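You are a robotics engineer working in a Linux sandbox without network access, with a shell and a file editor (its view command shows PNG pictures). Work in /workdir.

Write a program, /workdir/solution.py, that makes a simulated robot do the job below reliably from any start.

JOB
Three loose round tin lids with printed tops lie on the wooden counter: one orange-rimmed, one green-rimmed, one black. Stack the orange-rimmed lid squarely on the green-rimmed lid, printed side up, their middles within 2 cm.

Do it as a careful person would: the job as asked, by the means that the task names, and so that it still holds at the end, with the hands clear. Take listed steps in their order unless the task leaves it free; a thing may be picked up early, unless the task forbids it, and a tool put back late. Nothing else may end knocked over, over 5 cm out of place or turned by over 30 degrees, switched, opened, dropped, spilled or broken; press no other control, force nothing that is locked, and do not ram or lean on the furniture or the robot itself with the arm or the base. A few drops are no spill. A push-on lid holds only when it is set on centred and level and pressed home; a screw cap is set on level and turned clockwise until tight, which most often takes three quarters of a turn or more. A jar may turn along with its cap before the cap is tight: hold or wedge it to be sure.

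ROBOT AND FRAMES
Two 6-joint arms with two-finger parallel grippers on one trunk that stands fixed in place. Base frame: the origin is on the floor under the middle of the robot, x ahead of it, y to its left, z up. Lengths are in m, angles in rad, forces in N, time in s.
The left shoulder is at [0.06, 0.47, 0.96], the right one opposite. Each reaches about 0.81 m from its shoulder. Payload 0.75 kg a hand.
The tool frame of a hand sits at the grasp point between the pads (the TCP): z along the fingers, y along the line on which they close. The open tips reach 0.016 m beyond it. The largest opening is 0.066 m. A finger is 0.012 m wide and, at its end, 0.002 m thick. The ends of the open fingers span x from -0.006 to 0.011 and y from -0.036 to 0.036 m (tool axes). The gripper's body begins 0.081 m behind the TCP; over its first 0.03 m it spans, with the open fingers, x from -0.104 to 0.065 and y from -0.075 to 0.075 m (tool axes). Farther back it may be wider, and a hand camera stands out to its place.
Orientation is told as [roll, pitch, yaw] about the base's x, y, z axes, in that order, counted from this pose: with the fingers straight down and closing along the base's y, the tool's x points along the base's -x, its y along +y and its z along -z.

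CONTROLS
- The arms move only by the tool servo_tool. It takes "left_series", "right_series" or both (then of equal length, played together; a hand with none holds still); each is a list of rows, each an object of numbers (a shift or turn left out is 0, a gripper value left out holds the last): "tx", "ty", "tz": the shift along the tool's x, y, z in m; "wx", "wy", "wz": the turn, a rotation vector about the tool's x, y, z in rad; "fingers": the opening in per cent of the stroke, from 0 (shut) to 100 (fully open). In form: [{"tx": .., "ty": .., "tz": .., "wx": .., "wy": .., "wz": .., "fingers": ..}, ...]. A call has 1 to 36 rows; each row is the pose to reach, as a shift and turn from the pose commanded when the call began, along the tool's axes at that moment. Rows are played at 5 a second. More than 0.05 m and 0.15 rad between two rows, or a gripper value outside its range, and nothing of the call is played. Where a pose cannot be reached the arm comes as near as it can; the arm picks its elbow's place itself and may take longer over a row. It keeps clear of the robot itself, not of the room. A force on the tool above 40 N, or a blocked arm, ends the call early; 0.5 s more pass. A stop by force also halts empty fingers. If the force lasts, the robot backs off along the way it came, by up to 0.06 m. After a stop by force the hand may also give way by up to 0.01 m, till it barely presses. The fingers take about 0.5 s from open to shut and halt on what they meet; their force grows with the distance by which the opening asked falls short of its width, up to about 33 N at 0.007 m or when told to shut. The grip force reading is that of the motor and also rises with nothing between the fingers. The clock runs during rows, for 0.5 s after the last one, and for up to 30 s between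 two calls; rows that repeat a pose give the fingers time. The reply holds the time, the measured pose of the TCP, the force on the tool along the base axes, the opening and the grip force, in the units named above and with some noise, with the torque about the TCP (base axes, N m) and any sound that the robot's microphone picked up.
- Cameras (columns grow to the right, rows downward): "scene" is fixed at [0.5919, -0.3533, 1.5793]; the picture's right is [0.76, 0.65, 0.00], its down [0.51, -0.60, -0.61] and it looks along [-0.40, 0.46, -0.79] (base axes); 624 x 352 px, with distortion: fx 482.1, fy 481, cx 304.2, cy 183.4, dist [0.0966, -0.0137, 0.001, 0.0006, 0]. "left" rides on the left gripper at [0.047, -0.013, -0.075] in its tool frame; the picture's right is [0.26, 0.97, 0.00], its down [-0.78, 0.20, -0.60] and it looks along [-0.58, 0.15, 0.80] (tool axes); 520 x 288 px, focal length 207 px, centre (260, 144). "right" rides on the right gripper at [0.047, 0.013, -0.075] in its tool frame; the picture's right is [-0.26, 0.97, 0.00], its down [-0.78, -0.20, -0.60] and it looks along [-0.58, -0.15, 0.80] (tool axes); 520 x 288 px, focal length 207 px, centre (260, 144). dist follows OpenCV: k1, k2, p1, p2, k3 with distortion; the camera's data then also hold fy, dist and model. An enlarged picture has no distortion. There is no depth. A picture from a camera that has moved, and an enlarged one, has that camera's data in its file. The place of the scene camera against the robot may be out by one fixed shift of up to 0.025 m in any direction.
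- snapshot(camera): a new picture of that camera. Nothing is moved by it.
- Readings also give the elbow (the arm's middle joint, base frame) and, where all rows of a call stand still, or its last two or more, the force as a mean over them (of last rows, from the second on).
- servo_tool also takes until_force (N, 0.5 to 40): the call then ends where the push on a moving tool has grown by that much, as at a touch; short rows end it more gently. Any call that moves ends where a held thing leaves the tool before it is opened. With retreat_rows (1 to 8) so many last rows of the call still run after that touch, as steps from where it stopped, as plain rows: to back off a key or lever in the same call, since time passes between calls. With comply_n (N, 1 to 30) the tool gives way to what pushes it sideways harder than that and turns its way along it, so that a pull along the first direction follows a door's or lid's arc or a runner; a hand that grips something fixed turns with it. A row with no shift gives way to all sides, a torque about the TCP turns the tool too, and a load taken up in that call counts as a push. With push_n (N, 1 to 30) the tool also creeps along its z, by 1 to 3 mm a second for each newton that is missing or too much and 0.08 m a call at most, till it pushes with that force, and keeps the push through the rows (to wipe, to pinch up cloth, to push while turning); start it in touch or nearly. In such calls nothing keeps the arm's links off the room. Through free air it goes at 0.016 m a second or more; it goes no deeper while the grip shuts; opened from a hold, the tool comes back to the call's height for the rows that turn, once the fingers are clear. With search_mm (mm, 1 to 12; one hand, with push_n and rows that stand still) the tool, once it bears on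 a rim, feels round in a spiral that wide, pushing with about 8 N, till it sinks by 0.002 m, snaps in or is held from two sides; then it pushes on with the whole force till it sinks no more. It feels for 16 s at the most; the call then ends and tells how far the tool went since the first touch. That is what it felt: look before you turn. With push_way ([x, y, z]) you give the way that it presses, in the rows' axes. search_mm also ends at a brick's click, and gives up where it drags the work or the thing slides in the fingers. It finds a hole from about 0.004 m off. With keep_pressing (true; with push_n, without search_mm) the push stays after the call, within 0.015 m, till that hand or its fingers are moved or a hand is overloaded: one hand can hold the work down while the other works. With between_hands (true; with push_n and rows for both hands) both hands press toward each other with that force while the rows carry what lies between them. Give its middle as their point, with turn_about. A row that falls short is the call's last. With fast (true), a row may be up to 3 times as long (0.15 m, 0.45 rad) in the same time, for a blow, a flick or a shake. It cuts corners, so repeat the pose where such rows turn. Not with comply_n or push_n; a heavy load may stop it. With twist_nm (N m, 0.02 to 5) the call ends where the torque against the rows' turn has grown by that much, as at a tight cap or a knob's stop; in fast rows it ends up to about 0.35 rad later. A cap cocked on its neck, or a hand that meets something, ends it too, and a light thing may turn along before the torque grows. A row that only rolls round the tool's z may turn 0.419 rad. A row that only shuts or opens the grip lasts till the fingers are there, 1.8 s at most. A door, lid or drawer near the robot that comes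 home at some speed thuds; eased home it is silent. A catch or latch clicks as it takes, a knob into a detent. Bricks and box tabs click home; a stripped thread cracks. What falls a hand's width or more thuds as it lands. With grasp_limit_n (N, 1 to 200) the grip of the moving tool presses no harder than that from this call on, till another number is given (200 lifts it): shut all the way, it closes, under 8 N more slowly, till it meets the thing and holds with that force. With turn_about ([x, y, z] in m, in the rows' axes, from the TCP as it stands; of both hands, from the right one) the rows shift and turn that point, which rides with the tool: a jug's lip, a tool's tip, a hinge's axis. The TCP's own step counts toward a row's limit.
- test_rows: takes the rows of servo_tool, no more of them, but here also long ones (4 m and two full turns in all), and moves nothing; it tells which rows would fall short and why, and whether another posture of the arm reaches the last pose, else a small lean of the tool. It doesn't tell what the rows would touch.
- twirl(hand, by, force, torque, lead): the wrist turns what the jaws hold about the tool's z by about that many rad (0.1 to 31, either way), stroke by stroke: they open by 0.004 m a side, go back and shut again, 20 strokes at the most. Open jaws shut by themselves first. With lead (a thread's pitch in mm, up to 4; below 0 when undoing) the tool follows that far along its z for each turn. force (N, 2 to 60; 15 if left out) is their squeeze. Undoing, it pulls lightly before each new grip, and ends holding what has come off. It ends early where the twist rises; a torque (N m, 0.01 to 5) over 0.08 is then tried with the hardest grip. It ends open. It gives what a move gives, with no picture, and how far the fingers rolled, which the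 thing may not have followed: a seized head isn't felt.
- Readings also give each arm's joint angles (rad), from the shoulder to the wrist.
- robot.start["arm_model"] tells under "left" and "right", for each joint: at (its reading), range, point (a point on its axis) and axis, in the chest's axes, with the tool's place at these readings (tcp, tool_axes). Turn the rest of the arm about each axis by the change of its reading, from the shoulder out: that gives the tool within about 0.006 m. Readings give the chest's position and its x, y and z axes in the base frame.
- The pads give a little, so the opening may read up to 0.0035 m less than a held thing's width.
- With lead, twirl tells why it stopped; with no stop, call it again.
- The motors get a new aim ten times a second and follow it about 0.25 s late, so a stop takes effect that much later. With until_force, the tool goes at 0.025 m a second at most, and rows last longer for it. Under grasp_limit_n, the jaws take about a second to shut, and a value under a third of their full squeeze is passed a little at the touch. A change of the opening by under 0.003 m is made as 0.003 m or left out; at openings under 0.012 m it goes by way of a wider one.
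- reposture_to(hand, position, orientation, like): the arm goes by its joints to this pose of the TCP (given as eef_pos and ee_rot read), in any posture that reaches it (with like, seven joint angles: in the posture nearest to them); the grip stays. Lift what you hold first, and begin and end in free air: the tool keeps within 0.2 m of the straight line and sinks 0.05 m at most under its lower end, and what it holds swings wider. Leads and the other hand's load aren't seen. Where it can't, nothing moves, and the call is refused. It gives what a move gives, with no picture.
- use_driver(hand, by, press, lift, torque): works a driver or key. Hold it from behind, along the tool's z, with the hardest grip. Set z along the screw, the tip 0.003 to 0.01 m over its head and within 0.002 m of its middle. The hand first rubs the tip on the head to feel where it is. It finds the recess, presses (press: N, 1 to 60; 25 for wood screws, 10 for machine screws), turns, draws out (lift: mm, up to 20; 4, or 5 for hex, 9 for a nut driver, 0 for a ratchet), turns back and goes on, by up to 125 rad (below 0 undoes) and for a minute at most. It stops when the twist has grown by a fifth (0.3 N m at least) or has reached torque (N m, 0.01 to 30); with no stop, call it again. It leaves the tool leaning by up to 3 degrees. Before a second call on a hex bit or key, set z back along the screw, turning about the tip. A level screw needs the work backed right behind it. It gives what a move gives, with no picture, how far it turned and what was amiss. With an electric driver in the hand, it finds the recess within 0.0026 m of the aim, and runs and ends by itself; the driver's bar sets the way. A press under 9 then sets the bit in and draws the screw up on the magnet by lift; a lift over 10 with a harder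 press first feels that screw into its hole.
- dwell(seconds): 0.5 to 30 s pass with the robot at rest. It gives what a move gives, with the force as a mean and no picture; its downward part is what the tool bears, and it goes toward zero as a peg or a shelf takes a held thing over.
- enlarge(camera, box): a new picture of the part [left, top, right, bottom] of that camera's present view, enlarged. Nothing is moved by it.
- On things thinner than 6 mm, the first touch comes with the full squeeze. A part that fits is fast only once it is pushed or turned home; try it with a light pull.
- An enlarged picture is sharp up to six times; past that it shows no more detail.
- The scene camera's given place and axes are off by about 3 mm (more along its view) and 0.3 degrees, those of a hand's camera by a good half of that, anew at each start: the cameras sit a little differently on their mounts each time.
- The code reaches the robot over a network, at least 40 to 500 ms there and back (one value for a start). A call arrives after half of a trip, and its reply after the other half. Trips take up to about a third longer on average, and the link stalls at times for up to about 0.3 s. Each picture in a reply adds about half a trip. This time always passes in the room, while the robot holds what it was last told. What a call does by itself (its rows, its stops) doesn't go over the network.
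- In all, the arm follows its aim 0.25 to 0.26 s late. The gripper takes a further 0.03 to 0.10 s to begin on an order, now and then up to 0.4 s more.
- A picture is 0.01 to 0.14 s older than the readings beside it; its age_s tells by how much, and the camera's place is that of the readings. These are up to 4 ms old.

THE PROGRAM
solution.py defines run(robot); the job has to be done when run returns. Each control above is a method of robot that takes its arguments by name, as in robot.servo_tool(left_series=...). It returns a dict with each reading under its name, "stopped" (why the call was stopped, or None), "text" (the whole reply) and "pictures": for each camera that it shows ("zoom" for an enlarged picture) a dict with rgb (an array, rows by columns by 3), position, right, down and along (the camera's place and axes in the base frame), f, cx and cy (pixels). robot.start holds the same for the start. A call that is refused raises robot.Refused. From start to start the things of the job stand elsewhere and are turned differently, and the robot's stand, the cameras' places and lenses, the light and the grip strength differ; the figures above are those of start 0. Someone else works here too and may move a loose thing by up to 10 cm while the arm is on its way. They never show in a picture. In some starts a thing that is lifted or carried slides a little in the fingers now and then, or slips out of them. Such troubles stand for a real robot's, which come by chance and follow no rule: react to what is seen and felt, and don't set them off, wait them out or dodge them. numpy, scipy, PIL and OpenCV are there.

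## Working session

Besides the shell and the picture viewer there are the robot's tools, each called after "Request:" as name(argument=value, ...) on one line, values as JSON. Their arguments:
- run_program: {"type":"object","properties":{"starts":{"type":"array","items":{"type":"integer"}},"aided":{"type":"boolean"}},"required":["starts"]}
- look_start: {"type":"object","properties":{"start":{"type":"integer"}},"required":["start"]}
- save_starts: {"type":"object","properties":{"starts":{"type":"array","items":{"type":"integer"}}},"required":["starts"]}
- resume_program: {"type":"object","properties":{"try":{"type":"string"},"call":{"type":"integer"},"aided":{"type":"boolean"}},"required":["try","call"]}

Start 0 reads:
t: 0.0
left_eef_pos: [0.2856, 0.0525, 1.0595]
left_ee_rot: [0.01, 0.005, 0.0]
left_force: [0.3, -0.5, 0.3]
left_moment: [0.0, -0.05, 0.0]
left_width: 0.066
left_grip_force: 0.0
left_joint angles: [1.075, 0.44, 0.0, 0.953, 0.0, 1.761, 1.073]
left_elbow: [0.1461, 0.31, 1.2059]
right_eef_pos: [0.31, -0.1708, 1.0603]
right_ee_rot: [-0.009, 0.007, 0.001]
right_force: [0.2, 0.0, 0.0]
right_moment: [-0.03, -0.03, 0.02]
right_width: 0.066
right_grip_force: 0.0
right_joint angles: [0.874, 0.112, 0.0, 1.431, 0.0, 1.611, 0.873]
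right_elbow: [0.1188, -0.3989, 1.2521]
chest position: [-0.0, -0.0, 0.9601]
chest axes: [[1.0, 0.0, 0.0], [0.0, 1.0, 0.0], [0.0, 0.0, 1.0]]
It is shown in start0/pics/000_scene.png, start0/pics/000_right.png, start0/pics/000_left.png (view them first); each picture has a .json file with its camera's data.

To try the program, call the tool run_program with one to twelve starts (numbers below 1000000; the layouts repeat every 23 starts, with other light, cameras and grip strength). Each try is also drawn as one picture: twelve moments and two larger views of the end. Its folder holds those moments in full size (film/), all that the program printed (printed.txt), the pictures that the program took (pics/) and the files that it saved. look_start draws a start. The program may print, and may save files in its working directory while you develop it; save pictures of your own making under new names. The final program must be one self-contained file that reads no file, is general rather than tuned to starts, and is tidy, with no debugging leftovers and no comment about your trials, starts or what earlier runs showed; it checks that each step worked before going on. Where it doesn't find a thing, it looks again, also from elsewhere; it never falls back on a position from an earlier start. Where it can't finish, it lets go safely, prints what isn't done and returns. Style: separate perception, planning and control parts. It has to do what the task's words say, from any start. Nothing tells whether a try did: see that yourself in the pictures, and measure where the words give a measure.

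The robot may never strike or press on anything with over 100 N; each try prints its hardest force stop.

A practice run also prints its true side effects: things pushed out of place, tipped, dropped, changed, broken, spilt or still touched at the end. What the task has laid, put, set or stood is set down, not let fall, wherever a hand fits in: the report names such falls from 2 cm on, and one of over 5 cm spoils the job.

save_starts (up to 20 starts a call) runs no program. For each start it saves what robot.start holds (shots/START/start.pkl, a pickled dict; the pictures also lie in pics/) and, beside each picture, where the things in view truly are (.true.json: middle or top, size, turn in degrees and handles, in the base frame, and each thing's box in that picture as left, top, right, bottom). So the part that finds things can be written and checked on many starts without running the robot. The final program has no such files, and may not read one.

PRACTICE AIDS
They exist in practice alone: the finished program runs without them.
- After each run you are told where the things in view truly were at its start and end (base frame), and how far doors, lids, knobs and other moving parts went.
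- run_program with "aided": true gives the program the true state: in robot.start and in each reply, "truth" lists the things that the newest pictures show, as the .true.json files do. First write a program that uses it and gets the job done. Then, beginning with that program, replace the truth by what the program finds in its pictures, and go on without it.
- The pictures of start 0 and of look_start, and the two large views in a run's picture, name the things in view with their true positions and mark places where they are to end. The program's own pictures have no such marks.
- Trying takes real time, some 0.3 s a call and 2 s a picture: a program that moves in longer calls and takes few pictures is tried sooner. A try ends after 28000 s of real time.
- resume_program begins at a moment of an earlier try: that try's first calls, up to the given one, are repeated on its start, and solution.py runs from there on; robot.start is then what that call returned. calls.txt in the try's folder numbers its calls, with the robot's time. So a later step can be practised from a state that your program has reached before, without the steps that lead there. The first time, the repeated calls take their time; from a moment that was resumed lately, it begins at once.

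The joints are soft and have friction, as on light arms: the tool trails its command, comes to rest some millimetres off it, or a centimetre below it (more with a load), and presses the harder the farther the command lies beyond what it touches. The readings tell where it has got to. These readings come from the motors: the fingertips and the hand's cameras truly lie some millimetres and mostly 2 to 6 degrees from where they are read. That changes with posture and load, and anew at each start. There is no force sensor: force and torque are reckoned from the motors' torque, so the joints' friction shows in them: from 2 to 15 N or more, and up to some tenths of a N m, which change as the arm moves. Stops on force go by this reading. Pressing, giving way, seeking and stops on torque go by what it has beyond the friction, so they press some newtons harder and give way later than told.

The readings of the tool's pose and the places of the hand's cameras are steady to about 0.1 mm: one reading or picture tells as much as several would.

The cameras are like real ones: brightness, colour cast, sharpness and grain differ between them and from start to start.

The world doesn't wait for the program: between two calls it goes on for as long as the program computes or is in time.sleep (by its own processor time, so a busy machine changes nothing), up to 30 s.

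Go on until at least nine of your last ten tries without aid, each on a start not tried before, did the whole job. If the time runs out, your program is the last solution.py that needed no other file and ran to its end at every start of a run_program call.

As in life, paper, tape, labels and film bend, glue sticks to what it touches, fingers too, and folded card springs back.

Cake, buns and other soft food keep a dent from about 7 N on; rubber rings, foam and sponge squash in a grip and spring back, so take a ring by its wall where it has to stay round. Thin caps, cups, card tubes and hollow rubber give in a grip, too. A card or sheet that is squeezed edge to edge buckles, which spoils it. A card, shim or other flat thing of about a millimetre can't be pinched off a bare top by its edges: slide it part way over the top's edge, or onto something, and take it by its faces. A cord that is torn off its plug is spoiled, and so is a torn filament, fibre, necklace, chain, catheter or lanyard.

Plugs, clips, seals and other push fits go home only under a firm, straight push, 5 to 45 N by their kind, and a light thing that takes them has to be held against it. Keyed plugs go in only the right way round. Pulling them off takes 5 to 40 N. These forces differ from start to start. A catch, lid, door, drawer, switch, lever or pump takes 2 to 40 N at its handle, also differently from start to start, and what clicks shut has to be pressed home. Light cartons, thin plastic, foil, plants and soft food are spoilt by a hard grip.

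```bash
cd /workdir; ls -laR . | head -50; for f in start0/pics/*.json; do echo $f; cat $f; echo; done; python3 -c "import cv2, numpy, scipy; print(cv2.__version__, numpy.__version__, scipy.__version__)"; nproc
```

```text
.:
total 16
drwxr-xr-x  4 agent agent 4096 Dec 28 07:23 .
drwxr-xr-x 22 root  root  4096 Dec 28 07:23 ..
drwxr-xr-x  2 agent agent 4096 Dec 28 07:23 pics
drwxr-xr-x  3 agent agent 4096 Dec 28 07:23 start0

./pics:
total 8
drwxr-xr-x 2 agent agent 4096 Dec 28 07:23 .
drwxr-xr-x 4 agent agent 4096 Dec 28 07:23 ..

./start0:
total 12
drwxr-xr-x 3 agent agent 4096 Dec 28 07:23 .
drwxr-xr-x 4 agent agent 4096 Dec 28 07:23 ..
drwxr-xr-x 2 agent agent 4096 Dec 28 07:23 pics

./start0/pics:
total 712
drwxr-xr-x 2 agent agent   4096 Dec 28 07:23 .
drwxr-xr-x 3 agent agent   4096 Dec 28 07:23 ..
-rw-r--r-- 1 agent agent    196 Jan  1  1970 000_left.json
-rw-r--r-- 1 agent agent 203435 Jan  1  1970 000_left.png
-rw-r--r-- 1 agent agent    195 Jan  1  1970 000_right.json
-rw-r--r-- 1 agent agent 212734 Jan  1  1970 000_right.png
-rw-r--r-- 1 agent agent    274 Jan  1  1970 000_scene.json
-rw-r--r-- 1 agent agent 286919 Jan  1  1970 000_scene.png
start0/pics/000_left.json
{"position": [0.2395, 0.0402, 1.1354], "right": [-0.2544, 0.967, 0.0123], "down": [0.7783, 0.1972, 0.5961], "along": [0.574, 0.1612, -0.8029], "f": 206.6, "cx": 260.0, "cy": 144.0, "age_s": 0.051}
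start0/pics/000_right.json
{"position": [0.2615, -0.158, 1.135], "right": [0.255, 0.9669, -0.0095], "down": [0.7789, -0.1996, 0.5946], "along": [0.573, -0.159, -0.804], "f": 206.6, "cx": 260.0, "cy": 144.0, "age_s": 0.021}
start0/pics/000_scene.json
{"position": [0.5919, -0.3533, 1.5793], "right": [0.7616, 0.6481, 0.0], "down": [0.5138, -0.6037, -0.6096], "along": [-0.3951, 0.4642, -0.7927], "f": 482.1, "cx": 304.2, "cy": 183.4, "fy": 481.0, "dist": [0.0966, -0.0137, 0.001, 0.0006, 0], "model": "radial", "age_s": 0.07}
4.12.0 2.3.5 1.16.1
2
```

View /workdir/start0/pics/000_scene.png

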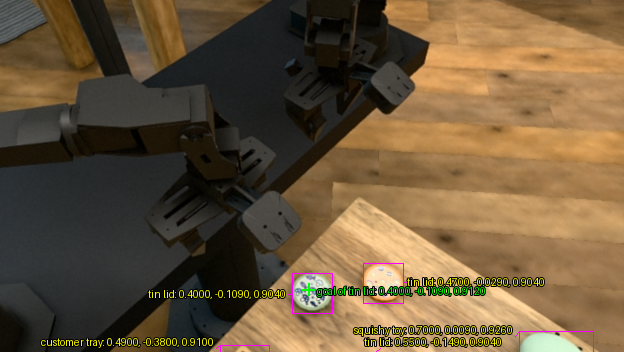

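View /workdir/start0/pics/000_right.png

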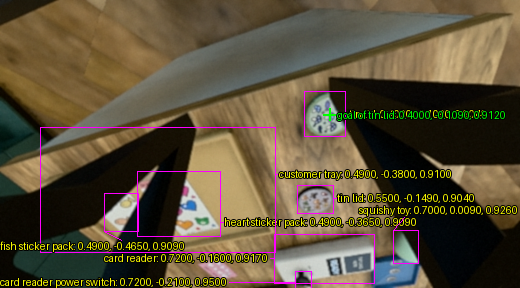

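View /workdir/start0/pics/000_left.png

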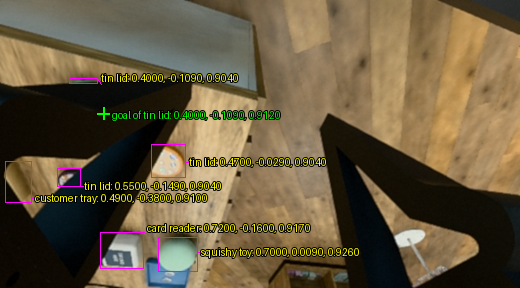

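Request:
save_starts(starts=[0,1,2,3,4,5,6,7,8,9,10,11,12,13,14,15,16,17,18,19])

```text
shots/0: start.pkl, pics/000_scene.true.json, pics/000_right.true.json, pics/000_left.true.json
shots/1: start.pkl, pics/000_scene.true.json, pics/000_right.true.json, pics/000_left.true.json
shots/2: start.pkl, pics/000_scene.true.json, pics/000_right.true.json, pics/000_left.true.json
shots/3: start.pkl, pics/000_scene.true.json, pics/000_right.true.json, pics/000_left.true.json
shots/4: start.pkl, pics/000_scene.true.json, pics/000_right.true.json, pics/000_left.true.json
shots/5: start.pkl, pics/000_scene.true.json, pics/000_right.true.json, pics/000_left.true.json
shots/6: start.pkl, pics/000_scene.true.json, pics/000_right.true.json, pics/000_left.true.json
shots/7: start.pkl, pics/000_scene.true.json, pics/000_right.true.json, pics/000_left.true.json
shots/8: start.pkl, pics/000_scene.true.json, pics/000_right.true.json, pics/000_left.true.json
shots/9: start.pkl, pics/000_scene.true.json, pics/000_right.true.json, pics/000_left.true.json
shots/10: start.pkl, pics/000_scene.true.json, pics/000_right.true.json, pics/000_left.true.json
shots/11: start.pkl, pics/000_scene.true.json, pics/000_right.true.json, pics/000_left.true.json
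shots/12: start.pkl, pics/000_scene.true.json, pics/000_right.true.json, pics/000_left.true.json
shots/13: start.pkl, pics/000_scene.true.json, pics/000_right.true.json, pics/000_left.true.json
shots/14: start.pkl, pics/000_scene.true.json, pics/000_right.true.json, pics/000_left.true.json
shots/15: start.pkl, pics/000_scene.true.json, pics/000_right.true.json, pics/000_left.true.json
shots/16: start.pkl, pics/000_scene.true.json, pics/000_right.true.json, pics/000_left.true.json
shots/17: start.pkl, pics/000_scene.true.json, pics/000_right.true.json, pics/000_left.true.json
shots/18: start.pkl, pics/000_scene.true.json, pics/000_right.true.json, pics/000_left.true.json
shots/19: start.pkl, pics/000_scene.true.json, pics/000_right.true.json, pics/000_left.true.json
```

Request:
save_starts(starts=[20,21,22,23,24,25,26,27,28,29,30,31,32,33,34,35,36,37,38,39])

```text
shots/20: start.pkl, pics/000_scene.true.json, pics/000_right.true.json, pics/000_left.true.json
shots/21: start.pkl, pics/000_scene.true.json, pics/000_right.true.json, pics/000_left.true.json
shots/22: start.pkl, pics/000_scene.true.json, pics/000_right.true.json, pics/000_left.true.json
shots/23: start.pkl, pics/000_scene.true.json, pics/000_right.true.json, pics/000_left.true.json
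shots/24: start.pkl, pics/000_scene.true.json, pics/000_right.true.json, pics/000_left.true.json
shots/25: start.pkl, pics/000_scene.true.json, pics/000_right.true.json, pics/000_left.true.json
shots/26: start.pkl, pics/000_scene.true.json, pics/000_right.true.json, pics/000_left.true.json
shots/27: start.pkl, pics/000_scene.true.json, pics/000_right.true.json, pics/000_left.true.json
shots/28: start.pkl, pics/000_scene.true.json, pics/000_right.true.json, pics/000_left.true.json
shots/29: start.pkl, pics/000_scene.true.json, pics/000_right.true.json, pics/000_left.true.json
shots/30: start.pkl, pics/000_scene.true.json, pics/000_right.true.json, pics/000_left.true.json
shots/31: start.pkl, pics/000_scene.true.json, pics/000_right.true.json, pics/000_left.true.json
shots/32: start.pkl, pics/000_scene.true.json, pics/000_right.true.json, pics/000_left.true.json
shots/33: start.pkl, pics/000_scene.true.json, pics/000_right.true.json, pics/000_left.true.json
shots/34: start.pkl, pics/000_scene.true.json, pics/000_right.true.json, pics/000_left.true.json
shots/35: start.pkl, pics/000_scene.true.json, pics/000_right.true.json, pics/000_left.true.json
shots/36: start.pkl, pics/000_scene.true.json, pics/000_right.true.json, pics/000_left.true.json
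shots/37: start.pkl, pics/000_scene.true.json, pics/000_right.true.json, pics/000_left.true.json
shots/38: start.pkl, pics/000_scene.true.json, pics/000_right.true.json, pics/000_left.true.json
shots/39: start.pkl, pics/000_scene.true.json, pics/000_right.true.json, pics/000_left.true.json
```

```bash
cd /workdir; ls -R shots/0; cat shots/0/pics/*.true.json; python3 -c "
import pickle
d=pickle.load(open('shots/0/start.pkl','rb'))
for k,v in d.items():
    if k=='pictures':
        for c,p in v.items():
            print(c,{a:(b if a!='rgb' else b.shape) for a,b in p.items()})
    else: print(k,repr(v))
"
```

```text
shots/0:
pics
start.pkl

shots/0/pics:
000_left.json
000_left.png
000_left.true.json
000_right.json
000_right.png
000_right.true.json
000_scene.json
000_scene.png
000_scene.true.json
{"time_s": 0.0, "things": [{"name": "tin lid", "centre": [0.47, -0.029, 0.904], "size": [0.059, 0.059, 0.009], "yaw": 0.0, "tilt": 0, "foot_top_z": [0.9, 0.909], "box": [151, 144, 185, 177]}, {"name": "tin lid", "centre": [0.4, -0.109, 0.904], "size": [0.059, 0.059, 0.009], "yaw": 0.0, "tilt": 0, "foot_top_z": [0.9, 0.909], "box": [69, 78, 97, 83]}, {"name": "tin lid", "centre": [0.55, -0.149, 0.904], "size": [0.059, 0.059, 0.009], "yaw": 0.0, "tilt": 0, "foot_top_z": [0.9, 0.909], "box": [57, 168, 80, 186]}, {"name": "heart sticker pack", "centre": [0.49, -0.365, 0.909], "size": [0.08, 0.16, 0.002], "yaw": 90.0, "tilt": 0, "foot_top_z": [0.908, 0.91]}, {"name": "customer tray", "centre": [0.49, -0.38, 0.91], "size": [0.22, 0.3, 0.02], "yaw": 0.0, "tilt": 0, "foot_top_z": [0.9, 0.92], "box": [5, 161, 31, 202]}, {"name": "fish sticker pack", "centre": [0.49, -0.465, 0.909], "size": [0.08, 0.16, 0.002], "yaw": 90.0, "tilt": 0, "foot_top_z": [0.908, 0.91]}, {"name": "card reader power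 switch", "centre": [0.72, -0.21, 0.95], "handles": [[0.72, -0.21, 0.952]], "moves": "turns", "axis": [0.0, 0.0, -1.0], "pivot": [0.72, -0.21, 0.935], "now": 70.0, "shut_open": [0.0, 70.0]}, {"name": "squishy toy", "centre": [0.7, 0.009, 0.926], "corners": [[0.706, 0.046, 0.926], [0.66, 0.02, 0.926], [0.696, -0.027, 0.926], [0.74, 0.001, 0.926]], "top_z": 0.953, "box": [158, 237, 197, 271]}, {"name": "card reader", "centre": [0.72, -0.16, 0.917], "size": [0.09, 0.19, 0.035], "yaw": 0.0, "tilt": 0, "foot_top_z": [0.9, 0.935], "box": [100, 232, 143, 268]}]}{"time_s": 0.0, "things": [{"name": "tin lid", "centre": [0.47, -0.029, 0.904], "size": [0.059, 0.059, 0.009], "yaw": 0.0, "tilt": 0, "foot_top_z": [0.9, 0.909]}, {"name": "tin lid", "centre": [0.4, -0.109, 0.904], "size": [0.059, 0.059, 0.009], "yaw": 0.0, "tilt": 0, "foot_top_z": [0.9, 0.909], "box": [304, 91, 345, 136]}, {"name": "tin lid", "centre": [0.55, -0.149, 0.904], "size": [0.059, 0.059, 0.009], "yaw": 0.0, "tilt": 0, "foot_top_z": [0.9, 0.909], "box": [297, 185, 333, 213]}, {"name": "heart sticker pack", "centre": [0.49, -0.365, 0.909], "size": [0.08, 0.16, 0.002], "yaw": 90.0, "tilt": 0, "foot_top_z": [0.908, 0.91], "box": [137, 171, 220, 236]}, {"name": "customer tray", "centre": [0.49, -0.38, 0.91], "size": [0.22, 0.3, 0.02], "yaw": 0.0, "tilt": 0, "foot_top_z": [0.9, 0.92], "box": [40, 127, 275, 252]}, {"name": "fish sticker pack", "centre": [0.49, -0.465, 0.909], "size": [0.08, 0.16, 0.002], "yaw": 90.0, "tilt": 0, "foot_top_z": [0.908, 0.91], "box": [104, 193, 138, 231]}, {"name": "card reader power switch", "centre": [0.72, -0.21, 0.95], "handles": [[0.72, -0.21, 0.952]], "moves": "turns", "axis": [0.0, 0.0, -1.0], "pivot": [0.72, -0.21, 0.935], "now": 70.0, "shut_open": [0.0, 70.0], "box": [295, 271,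 311, 288]}, {"name": "squishy toy", "centre": [0.7, 0.009, 0.926], "corners": [[0.706, 0.046, 0.926], [0.66, 0.02, 0.926], [0.696, -0.027, 0.926], [0.74, 0.001, 0.926]], "top_z": 0.953, "box": [393, 230, 418, 263]}, {"name": "card reader", "centre": [0.72, -0.16, 0.917], "size": [0.09, 0.19, 0.035], "yaw": 0.0, "tilt": 0, "foot_top_z": [0.9, 0.935], "box": [274, 234, 374, 283]}]}{"time_s": 0.0, "things": [{"name": "tin lid", "centre": [0.47, -0.029, 0.904], "size": [0.059, 0.059, 0.009], "yaw": 0.0, "tilt": 0, "foot_top_z": [0.9, 0.909], "box": [363, 263, 403, 303]}, {"name": "tin lid", "centre": [0.4, -0.109, 0.904], "size": [0.059, 0.059, 0.009], "yaw": 0.0, "tilt": 0, "foot_top_z": [0.9, 0.909], "box": [292, 273, 332, 313]}, {"name": "tin lid", "centre": [0.55, -0.149, 0.904], "size": [0.059, 0.059, 0.009], "yaw": 0.0, "tilt": 0, "foot_top_z": [0.9, 0.909], "box": [364, 361, 396, 369]}, {"name": "heart sticker pack", "centre": [0.49, -0.365, 0.909], "size": [0.08, 0.16, 0.002], "yaw": 90.0, "tilt": 0, "foot_top_z": [0.908, 0.91]}, {"name": "customer tray", "centre": [0.49, -0.38, 0.91], "size": [0.22, 0.3, 0.02], "yaw": 0.0, "tilt": 0, "foot_top_z": [0.9, 0.92], "box": [220, 345, 269, 369]}, {"name": "fish sticker pack", "centre": [0.49, -0.465, 0.909], "size": [0.08, 0.16, 0.002], "yaw": 90.0, "tilt": 0, "foot_top_z": [0.908, 0.91]}, {"name": "card reader power switch", "centre": [0.72, -0.21, 0.95], "handles": [[0.72, -0.21, 0.952]], "moves": "turns", "axis": [0.0, 0.0, -1.0], "pivot": [0.72, -0.21, 0.935], "now": 70.0, "shut_open": [0.0, 70.0]}, {"name": "squishy toy", "centre": [0.7, 0.009, 0.926], "corners": [[0.706, 0.046, 0.926], [0.66, 0.02, 0.926], [0.696, -0.027, 0.926], [0.74, 0.001, 0.926]], "top_z": 0.953, "box": [519, 331, 593, 374]}, {"name": "card reader",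 "centre": [0.72, -0.16, 0.917], "size": [0.09, 0.19, 0.035], "yaw": 0.0, "tilt": 0, "foot_top_z": [0.9, 0.935]}]}stopped None
text 't: 0.0\nleft_eef_pos: [0.2856, 0.0525, 1.0595]\nleft_ee_rot: [0.01, 0.005, 0.0]\nleft_force: [0.3, -0.5, 0.3]\nleft_moment: [0.0, -0.05, 0.0]\nleft_width: 0.066\nleft_grip_force: 0.0\nleft_joint angles: [1.075, 0.44, 0.0, 0.953, 0.0, 1.761, 1.073]\nleft_elbow: [0.1461, 0.31, 1.2059]\nright_eef_pos: [0.31, -0.1708, 1.0603]\nright_ee_rot: [-0.009, 0.007, 0.001]\nright_force: [0.2, 0.0, 0.0]\nright_moment: [-0.03, -0.03, 0.02]\nright_width: 0.066\nright_grip_force: 0.0\nright_joint angles: [0.874, 0.112, 0.0, 1.431, 0.0, 1.611, 0.873]\nright_elbow: [0.1188, -0.3989, 1.2521]\nchest position: [-0.0, -0.0, 0.9601]\nchest axes: [[1.0, 0.0, 0.0], [0.0, 1.0, 0.0], [0.0, 0.0, 1.0]]'
t 0.0
left_eef_pos [0.2856, 0.0525, 1.0595]
left_ee_rot [0.01, 0.005, 0.0]
left_force [0.3, -0.5, 0.3]
left_moment [0.0, -0.05, 0.0]
left_width 0.066
left_grip_force 0.0
left_joint angles [1.075, 0.44, 0.0, 0.953, 0.0, 1.761, 1.073]
left_elbow [0.1461, 0.31, 1.2059]
right_eef_pos [0.31, -0.1708, 1.0603]
right_ee_rot [-0.009, 0.007, 0.001]
right_force [0.2, 0.0, 0.0]
right_moment [-0.03, -0.03, 0.02]
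right_width 0.066
right_grip_force 0.0
right_joint angles [0.874, 0.112, 0.0, 1.431, 0.0, 1.611, 0.873]
right_elbow [0.1188, -0.3989, 1.2521]
chest position [-0.0, -0.0, 0.9601]
chest axes [[1.0, 0.0, 0.0], [0.0, 1.0, 0.0], [0.0, 0.0, 1.0]]
scene {'position': array([ 0.5919, -0.3533,  1.5793]), 'right': array([0.7616, 0.6481, 0.    ]), 'down': array([ 0.5138, -0.6037, -0.6096]), 'along': array([-0.3951,  0.4642, -0.7927]), 'f': 482.1, 'cx': 304.2, 'cy': 183.4, 'fy': 481.0, 'dist': array([ 0.0966, -0.0137,  0.001 ,  0.0006,  0.    ]), 'model': 'radial', 'age_s': 0.07, 'rgb': (352, 624, 3)}
right {'position': array([ 0.2615, -0.158 ,  1.135 ]), 'right': array([ 0.255 ,  0.9669, -0.0095]), 'down': array([ 0.7789, -0.1996,  0.5946]), 'along': array([ 0.573, -0.159, -0.804]), 'f': 206.6, 'cx': 260.0, 'cy': 144.0, 'age_s': 0.021, 'rgb': (288, 520, 3)}
left {'position': array([0.2395, 0.0402, 1.1354]), 'right': array([-0.2544,  0.967 ,  0.0123]), 'down': array([0.7783, 0.1972, 0.5961]), 'along': array([ 0.574 ,  0.1612, -0.8029]), 'f': 206.6, 'cx': 260.0, 'cy': 144.0, 'age_s': 0.051, 'rgb': (288, 520, 3)}
arm_model {'left': {'at': [1.07547, 0.44052, 0.0, 0.95225, 0.00035, 1.76156, 1.07408], 'range': [[-3.05433, 3.05433], [-1.81514, 1.22173], [0.0, 0.0], [0.03491, 3.10669], [-3.05433, 3.05433], [-1.8326, 2.19911], [-3.05433, 3.05433]], 'point': [[0.06, 0.47, -0.048], [0.06, 0.47, 0.0], [0.06, 0.47, 0.0], [0.1464, 0.3101, 0.246], [0.2399, 0.1369, 0.2814], [0.2867, 0.0503, 0.2991], [0.2861, 0.0514, 0.1944]], 'axis': [[0.0, 0.0, -1.0], [0.8798, 0.4753, 0.0], [0.0, 0.0, 0.0], [0.8798, 0.4753, 0.0], [-0.4677, 0.8659, -0.1772], [0.8799, 0.4752, -0.0003], [0.0062, -0.011, 0.9999]], 'slides': [False, False, False, False, False, False, False], 'tcp': [0.2855, 0.0525, 0.0994], 'tool_axes':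 [[-1.0, 0.0008, 0.0055], [0.0008, 0.9999, 0.011], [-0.0054, 0.011, -0.9999]]}, 'right': {'at': [0.87493, 0.11118, 0.0, 1.43082, 0.00017, 1.61164, 0.87232], 'range': [[-3.05433, 3.05433], [-1.81514, 1.22173], [0.0, 0.0], [0.03491, 3.10669], [-3.05433, 3.05433], [-1.8326, 2.19911], [-3.05433, 3.05433]], 'point': [[0.06, -0.47, -0.0481], [0.06, -0.47, 0.0], [0.06, -0.47, 0.0], [0.1193, -0.399, 0.2915], [0.2474, -0.2456, 0.2973], [0.3115, -0.1688, 0.3002], [0.3107, -0.1698, 0.1954]], 'axis': [[0.0, 0.0, 1.0], [-0.7676, 0.641, 0.0], [0.0, 0.0, 0.0], [-0.7676, 0.641, 0.0], [0.6407, 0.7672, 0.0288], [-0.7676, 0.641, 0.0002], [-0.0079, -0.0092, -0.9999]], 'slides': [False, False, False, False, False, False, False], 'tcp': [0.31, -0.1707, 0.1004], 'tool_axes': [[-1.0, -0.002, 0.0072], [-0.002, 1.0, -0.0091], [-0.0071, -0.0092, -0.9999]]}}
```

```bash
cd /workdir; cat > /tmp/sum.py <<'E'
import pickle, json, numpy as np
for s in range(40):
    d=pickle.load(open(f'shots/{s}/start.pkl','rb'))
    t=json.load(open(f'shots/{s}/pics/000_scene.true.json'))['things']
    lids=[x for x in t if x['name']=='tin lid']
    print(s,[ (x['centre'],x['size'][0],x['size'][2]) for x in lids], 'L',d['left_eef_pos'],'R',d['right_eef_pos'], d['chest position'], d['pictures']['scene']['position'], d['arm_model']['left']['point'][1])
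E
python3 /tmp/sum.py
cat > /tmp/mont.py <<'E'
import pickle, numpy as np, cv2, sys
for k in range(4):
    rows=[]
    for s in range(k*6,k*6+6):
        d=pickle.load(open(f'shots/{s}/start.pkl','rb'))
        ims=[]
        for c in ['scene','right','left']:
            im=d['pictures'][c]['rgb'][:,:,::-1]
            im=cv2.resize(im,(int(im.shape[1]*288/im.shape[0]),288)).copy()
            im=cv2.resize(im,(520,288))
            cv2.putText(im,f'{s} {c}',(5,20),0,0.6,(0,255,255),2)
            ims.append(im)
        rows.append(np.hstack(ims))
    cv2.imwrite(f'/tmp/m{k}.png',np.vstack(rows))
E
python3 /tmp/mont.py
```

```text
0 [([0.47, -0.029, 0.904], 0.059, 0.009), ([0.4, -0.109, 0.904], 0.059, 0.009), ([0.55, -0.149, 0.904], 0.059, 0.009)] L [0.2856, 0.0525, 1.0595] R [0.31, -0.1708, 1.0603] [-0.0, -0.0, 0.9601] [ 0.5919 -0.3533  1.5793] [0.06, 0.47, 0.0]
1 [([0.52, 0.033, 0.904], 0.059, 0.009), ([0.45, -0.047, 0.904], 0.059, 0.009), ([0.6, -0.087, 0.904], 0.059, 0.009)] L [0.274, 0.0947, 1.0602] R [0.3086, -0.1742, 1.0905] [0.0, 0.0001, 0.9598] [0.6829 0.2718 1.5678] [0.06, 0.47, 0.0]
2 [([0.52, -0.11, 0.904], 0.059, 0.009), ([0.45, -0.19, 0.904], 0.059, 0.009), ([0.6, -0.23, 0.904], 0.059, 0.009)] L [0.2851, 0.0539, 1.0587] R [0.2849, -0.2103, 1.129] [-0.0001, 0.0001, 0.9603] [0.8386 0.2133 1.402 ] [0.06, 0.47, 0.0]
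3 [([0.52, -0.06, 0.904], 0.059, 0.009), ([0.45, -0.14, 0.904], 0.059, 0.009), ([0.6, -0.18, 0.904], 0.059, 0.009)] L [0.3717, 0.6584, 1.0467] R [0.309, -0.1725, 1.1025] [-0.0, 0.0001, 0.9599] [1.0273 0.036  1.5842] [0.06, 0.47, 0.0]
4 [([0.52, -0.051, 0.904], 0.059, 0.009), ([0.45, -0.131, 0.904], 0.059, 0.009), ([0.6, -0.171, 0.904], 0.059, 0.009)] L [0.2827, 0.0665, 1.0593] R [0.368, -0.2901, 1.0613] [0.0001, -0.0002, 0.9601] [0.6403 0.2988 1.5126] [0.06, 0.47, 0.0]
5 [([0.53, 0.02, 0.904], 0.059, 0.009), ([0.46, -0.06, 0.904], 0.059, 0.009), ([0.61, -0.1, 0.904], 0.059, 0.009)] L [0.3376, 0.707, 1.0811] R [0.2611, -0.1259, 1.0856] [-0.0002, -0.0001, 0.9601] [0.7129 0.9164 1.5476] [0.06, 0.47, 0.0]
6 [([0.57, 0.057, 0.904], 0.059, 0.009), ([0.5, -0.023, 0.904], 0.059, 0.009), ([0.65, -0.063, 0.904], 0.059, 0.009)] L [0.321, 0.1509, 1.0604] R [0.2756, -0.0907, 1.06] [0.0003, 0.0001, 0.9602] [0.7578 0.4424 1.4497] [0.06, 0.47, 0.0]
7 [([0.52, -0.053, 0.904], 0.059, 0.009), ([0.45, -0.133, 0.904], 0.059, 0.009), ([0.6, -0.173, 0.904], 0.059, 0.009)] L [0.2861, 0.0463, 1.0587] R [0.3472, -0.2329, 1.0609] [0.0002, 0.0002, 0.9599] [0.8501 0.1533 1.4463] [0.06, 0.47, 0.0]
8 [([0.52, 0.099, 0.904], 0.059, 0.009), ([0.45, 0.019, 0.904], 0.059, 0.009), ([0.6, -0.021, 0.904], 0.059, 0.009)] L [0.2953, 0.749, 1.0794] R [0.2793, -0.077, 1.0595] [0.0, -0.0001, 0.9599] [0.9093 0.2355 1.7087] [0.06, 0.47, 0.0]
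9 [([0.374, 0.291, 0.904], 0.059, 0.009), ([0.381, 0.185, 0.904], 0.059, 0.009), ([0.515, 0.262, 0.904], 0.059, 0.009)] L [0.2903, 0.3737, 1.1749] R [0.3957, -0.4691, 1.036] [-0.0001, 0.0001, 0.9601] [0.5403 0.471  1.7253] [0.06, 0.47, 0.0]
10 [([0.52, -0.104, 0.904], 0.059, 0.009), ([0.45, -0.184, 0.904], 0.059, 0.009), ([0.6, -0.224, 0.904], 0.059, 0.009)] L [0.2876, 0.0387, 1.0589] R [0.3159, -0.2745, 1.155] [-0.0001, -0.0001, 0.96] [ 0.8545 -0.3909  1.4138] [0.06, 0.47, 0.0]
11 [([0.47, -0.07, 0.904], 0.059, 0.009), ([0.4, -0.15, 0.904], 0.059, 0.009), ([0.55, -0.19, 0.904], 0.059, 0.009)] L [0.2895, 0.0287, 1.0818] R [0.3502, -0.2998, 1.0604] [-0.0001, 0.0, 0.96] [0.7922 0.1988 1.4016] [0.06, 0.47, 0.0]
12 [([0.47, -0.061, 0.904], 0.059, 0.009), ([0.4, -0.141, 0.904], 0.059, 0.009), ([0.55, -0.181, 0.904], 0.059, 0.009)] L [0.2833, 0.0634, 1.0591] R [0.373, -0.3277, 1.1185] [-0.0, -0.0001, 0.96] [ 0.8352 -0.0963  1.4943] [0.06, 0.47, 0.0]
13 [([0.573, 0.07, 0.904], 0.059, 0.009), ([0.503, -0.01, 0.904], 0.059, 0.009), ([0.653, -0.05, 0.904], 0.059, 0.009)] L [0.3249, 0.1411, 1.0598] R [0.2788, -0.08, 1.0605] [0.0001, 0.0, 0.9597] [0.8437 0.3728 1.4409] [0.06, 0.47, 0.0]
14 [([0.57, -0.103, 0.904], 0.059, 0.009), ([0.5, -0.183, 0.904], 0.059, 0.009), ([0.65, -0.223, 0.904], 0.059, 0.009)] L [0.2846, 0.0584, 1.0595] R [0.2897, -0.2046, 1.1396] [-0.0, 0.0001, 0.9602] [ 0.7717 -0.2688  1.5736] [0.06, 0.47, 0.0]
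15 [([0.52, -0.073, 0.904], 0.059, 0.009), ([0.45, -0.153, 0.904], 0.059, 0.009), ([0.6, -0.193, 0.904], 0.059, 0.009)] L [0.2833, 0.0626, 1.0591] R [0.3125, -0.2789, 1.1735] [-0.0001, -0.0, 0.9602] [1.1862 0.2224 1.5607] [0.06, 0.47, 0.0]
16 [([0.47, -0.057, 0.904], 0.059, 0.009), ([0.4, -0.137, 0.904], 0.059, 0.009), ([0.55, -0.177, 0.904], 0.059, 0.009)] L [0.2857, 0.0527, 1.0583] R [0.3558, -0.3024, 1.0948] [0.0001, 0.0, 0.9602] [ 0.8652 -0.2547  1.4387] [0.06, 0.47, 0.0]
17 [([0.52, -0.046, 0.904], 0.059, 0.009), ([0.45, -0.126, 0.904], 0.059, 0.009), ([0.6, -0.166, 0.904], 0.059, 0.009)] L [0.366, 0.6671, 1.0456] R [0.3755, -0.2954, 1.0924] [0.0001, 0.0002, 0.96] [1.0227 0.1995 1.693 ] [0.06, 0.47, 0.0]
18 [([0.52, -0.043, 0.904], 0.059, 0.009), ([0.45, -0.123, 0.904], 0.059, 0.009), ([0.6, -0.163, 0.904], 0.059, 0.009)] L [0.2799, 0.0785, 1.0594] R [0.3056, -0.1793, 1.1197] [-0.0, 0.0002, 0.96] [ 0.8289 -0.1895  1.5074] [0.06, 0.47, 0.0]
19 [([0.476, 0.009, 0.904], 0.059, 0.009), ([0.483, -0.097, 0.904], 0.059, 0.009), ([0.617, -0.019, 0.904], 0.059, 0.009)] L [0.2763, 0.0884, 1.1013] R [0.3538, -0.2228, 1.06] [-0.0, 0.0, 0.9601] [ 0.6344 -0.3049  1.567 ] [0.06, 0.47, 0.0]
20 [([0.52, 0.025, 0.904], 0.059, 0.009), ([0.45, -0.055, 0.904], 0.059, 0.009), ([0.6, -0.095, 0.904], 0.059, 0.009)] L [0.2745, 0.0947, 1.0595] R [0.2672, -0.1128, 1.0816] [-0.0001, -0.0001, 0.96] [0.7859 0.3296 1.4457] [0.06, 0.47, 0.0]
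21 [([0.52, -0.109, 0.904], 0.059, 0.009), ([0.45, -0.189, 0.904], 0.059, 0.009), ([0.6, -0.229, 0.904], 0.059, 0.009)] L [0.2865, 0.0484, 1.0585] R [0.2913, -0.2022, 1.1094] [0.0001, 0.0001, 0.96] [0.5773 0.3058 1.5343] [0.06, 0.47, 0.0]
22 [([0.47, -0.061, 0.904], 0.059, 0.009), ([0.4, -0.141, 0.904], 0.059, 0.009), ([0.55, -0.181, 0.904], 0.059, 0.009)] L [0.3761, 0.6512, 1.0435] R [0.4054, -0.3037, 1.0608] [0.0, 0.0001, 0.96] [-0.2649 -0.3025  1.5509] [0.06, 0.47, 0.0]
23 [([0.47, -0.029, 0.904], 0.059, 0.009), ([0.4, -0.109, 0.904], 0.059, 0.009), ([0.55, -0.149, 0.904], 0.059, 0.009)] L [0.2849, 0.0562, 1.0596] R [0.3103, -0.1701, 1.0601] [0.0, 0.0001, 0.96] [ 0.7228 -0.2578  1.539 ] [0.06, 0.47, 0.0]
24 [([0.52, 0.033, 0.904], 0.059, 0.009), ([0.45, -0.047, 0.904], 0.059, 0.009), ([0.6, -0.087, 0.904], 0.059, 0.009)] L [0.3228, 0.1456, 1.0605] R [0.3112, -0.1703, 1.0605] [0.0001, -0.0002, 0.9601] [ 1.1147 -0.2453  1.7061] [0.06, 0.47, 0.0]
25 [([0.52, -0.11, 0.904], 0.059, 0.009), ([0.45, -0.19, 0.904], 0.059, 0.009), ([0.6, -0.23, 0.904], 0.059, 0.009)] L [0.2869, 0.0451, 1.0587] R [0.3047, -0.2861, 1.1796] [0.0, -0.0001, 0.96] [ 0.8    -0.3714  1.4874] [0.06, 0.47, 0.0]
26 [([0.52, -0.06, 0.904], 0.059, 0.009), ([0.45, -0.14, 0.904], 0.059, 0.009), ([0.6, -0.18, 0.904], 0.059, 0.009)] L [0.2874, 0.0386, 1.0585] R [0.2983, -0.1917, 1.1296] [0.0001, 0.0, 0.9599] [0.757  0.256  1.4728] [0.06, 0.47, 0.0]
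27 [([0.52, -0.051, 0.904], 0.059, 0.009), ([0.45, -0.131, 0.904], 0.059, 0.009), ([0.6, -0.171, 0.904], 0.059, 0.009)] L [0.2776, 0.0853, 1.0598] R [0.3384, -0.2461, 1.105] [0.0002, 0.0, 0.9599] [ 0.8652 -0.3069  1.4303] [0.06, 0.47, 0.0]
28 [([0.53, 0.02, 0.904], 0.059, 0.009), ([0.46, -0.06, 0.904], 0.059, 0.009), ([0.61, -0.1, 0.904], 0.059, 0.009)] L [0.3196, 0.1532, 1.0599] R [0.26, -0.128, 1.1043] [0.0001, 0.0001, 0.9599] [0.8327 0.2376 1.4771] [0.06, 0.47, 0.0]
29 [([0.57, 0.057, 0.904], 0.059, 0.009), ([0.5, -0.023, 0.904], 0.059, 0.009), ([0.65, -0.063, 0.904], 0.059, 0.009)] L [0.3111, 0.1706, 1.0611] R [0.3223, -0.1468, 1.0602] [-0.0001, -0.0001, 0.96] [ 0.6994 -0.3556  1.531 ] [0.06, 0.47, 0.0]
30 [([0.52, -0.053, 0.904], 0.059, 0.009), ([0.45, -0.133, 0.904], 0.059, 0.009), ([0.6, -0.173, 0.904], 0.059, 0.009)] L [0.281, 0.0719, 1.0593] R [0.4104, -0.309, 1.0604] [0.0002, -0.0002, 0.9602] [0.7071 0.208  1.5385] [0.06, 0.47, 0.0]
31 [([0.52, 0.099, 0.904], 0.059, 0.009), ([0.45, 0.019, 0.904], 0.059, 0.009), ([0.6, -0.021, 0.904], 0.059, 0.009)] L [0.3209, 0.1506, 1.0604] R [0.2842, -0.0567, 1.0866] [-0.0002, 0.0, 0.96] [1.0268 0.3518 1.7728] [0.06, 0.47, 0.0]
32 [([0.374, 0.291, 0.904], 0.059, 0.009), ([0.381, 0.185, 0.904], 0.059, 0.009), ([0.515, 0.262, 0.904], 0.059, 0.009)] L [0.288, 0.4143, 1.1446] R [0.3957, -0.4691, 1.0362] [0.0001, -0.0002, 0.96] [ 0.977  -0.2262  1.6355] [0.06, 0.47, 0.0]
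33 [([0.52, -0.104, 0.904], 0.059, 0.009), ([0.45, -0.184, 0.904], 0.059, 0.009), ([0.6, -0.224, 0.904], 0.059, 0.009)] L [0.2865, 0.0454, 1.0804] R [0.3213, -0.3101, 1.0619] [-0.0, 0.0001, 0.9602] [ 0.6091 -0.5579  1.5028] [0.06, 0.47, 0.0]
34 [([0.47, -0.07, 0.904], 0.059, 0.009), ([0.4, -0.15, 0.904], 0.059, 0.009), ([0.55, -0.19, 0.904], 0.059, 0.009)] L [0.3793, 0.6446, 1.0431] R [0.3578, -0.301, 1.0948] [-0.0001, 0.0002, 0.9601] [0.7843 0.4889 1.7667] [0.06, 0.47, 0.0]
35 [([0.47, -0.061, 0.904], 0.059, 0.009), ([0.4, -0.141, 0.904], 0.059, 0.009), ([0.55, -0.181, 0.904], 0.059, 0.009)] L [0.284, 0.0589, 1.0589] R [0.2961, -0.1946, 1.1168] [0.0002, -0.0, 0.96] [ 0.6939 -0.2872  1.5499] [0.06, 0.47, 0.0]
36 [([0.573, 0.07, 0.904], 0.059, 0.009), ([0.503, -0.01, 0.904], 0.059, 0.009), ([0.653, -0.05, 0.904], 0.059, 0.009)] L [0.3233, 0.1454, 1.06] R [0.3247, -0.141, 1.0607] [0.0001, -0.0, 0.9601] [0.6345 0.3817 1.5698] [0.06, 0.47, 0.0]
37 [([0.57, -0.103, 0.904], 0.059, 0.009), ([0.5, -0.183, 0.904], 0.059, 0.009), ([0.65, -0.223, 0.904], 0.059, 0.009)] L [0.2842, 0.06, 1.0594] R [0.3298, -0.2581, 1.0609] [-0.0001, 0.0, 0.96] [9.2070e-01 1.3000e-03 1.4689e+00] [0.06, 0.47, 0.0]
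38 [([0.52, -0.073, 0.904], 0.059, 0.009), ([0.45, -0.153, 0.904], 0.059, 0.009), ([0.6, -0.193, 0.904], 0.059, 0.009)] L [0.3759, 0.6508, 1.0441] R [0.2943, -0.1971, 1.1234] [0.0, 0.0001, 0.96] [0.9684 0.1067 1.6727] [0.06, 0.47, 0.0]
39 [([0.47, -0.057, 0.904], 0.059, 0.009), ([0.4, -0.137, 0.904], 0.059, 0.009), ([0.55, -0.177, 0.904], 0.059, 0.009)] L [0.2823, 0.0674, 1.0586] R [0.3372, -0.2478, 1.0971] [0.0, -0.0001, 0.9599] [0.7716 0.0498 1.5215] [0.06, 0.47, 0.0]
```

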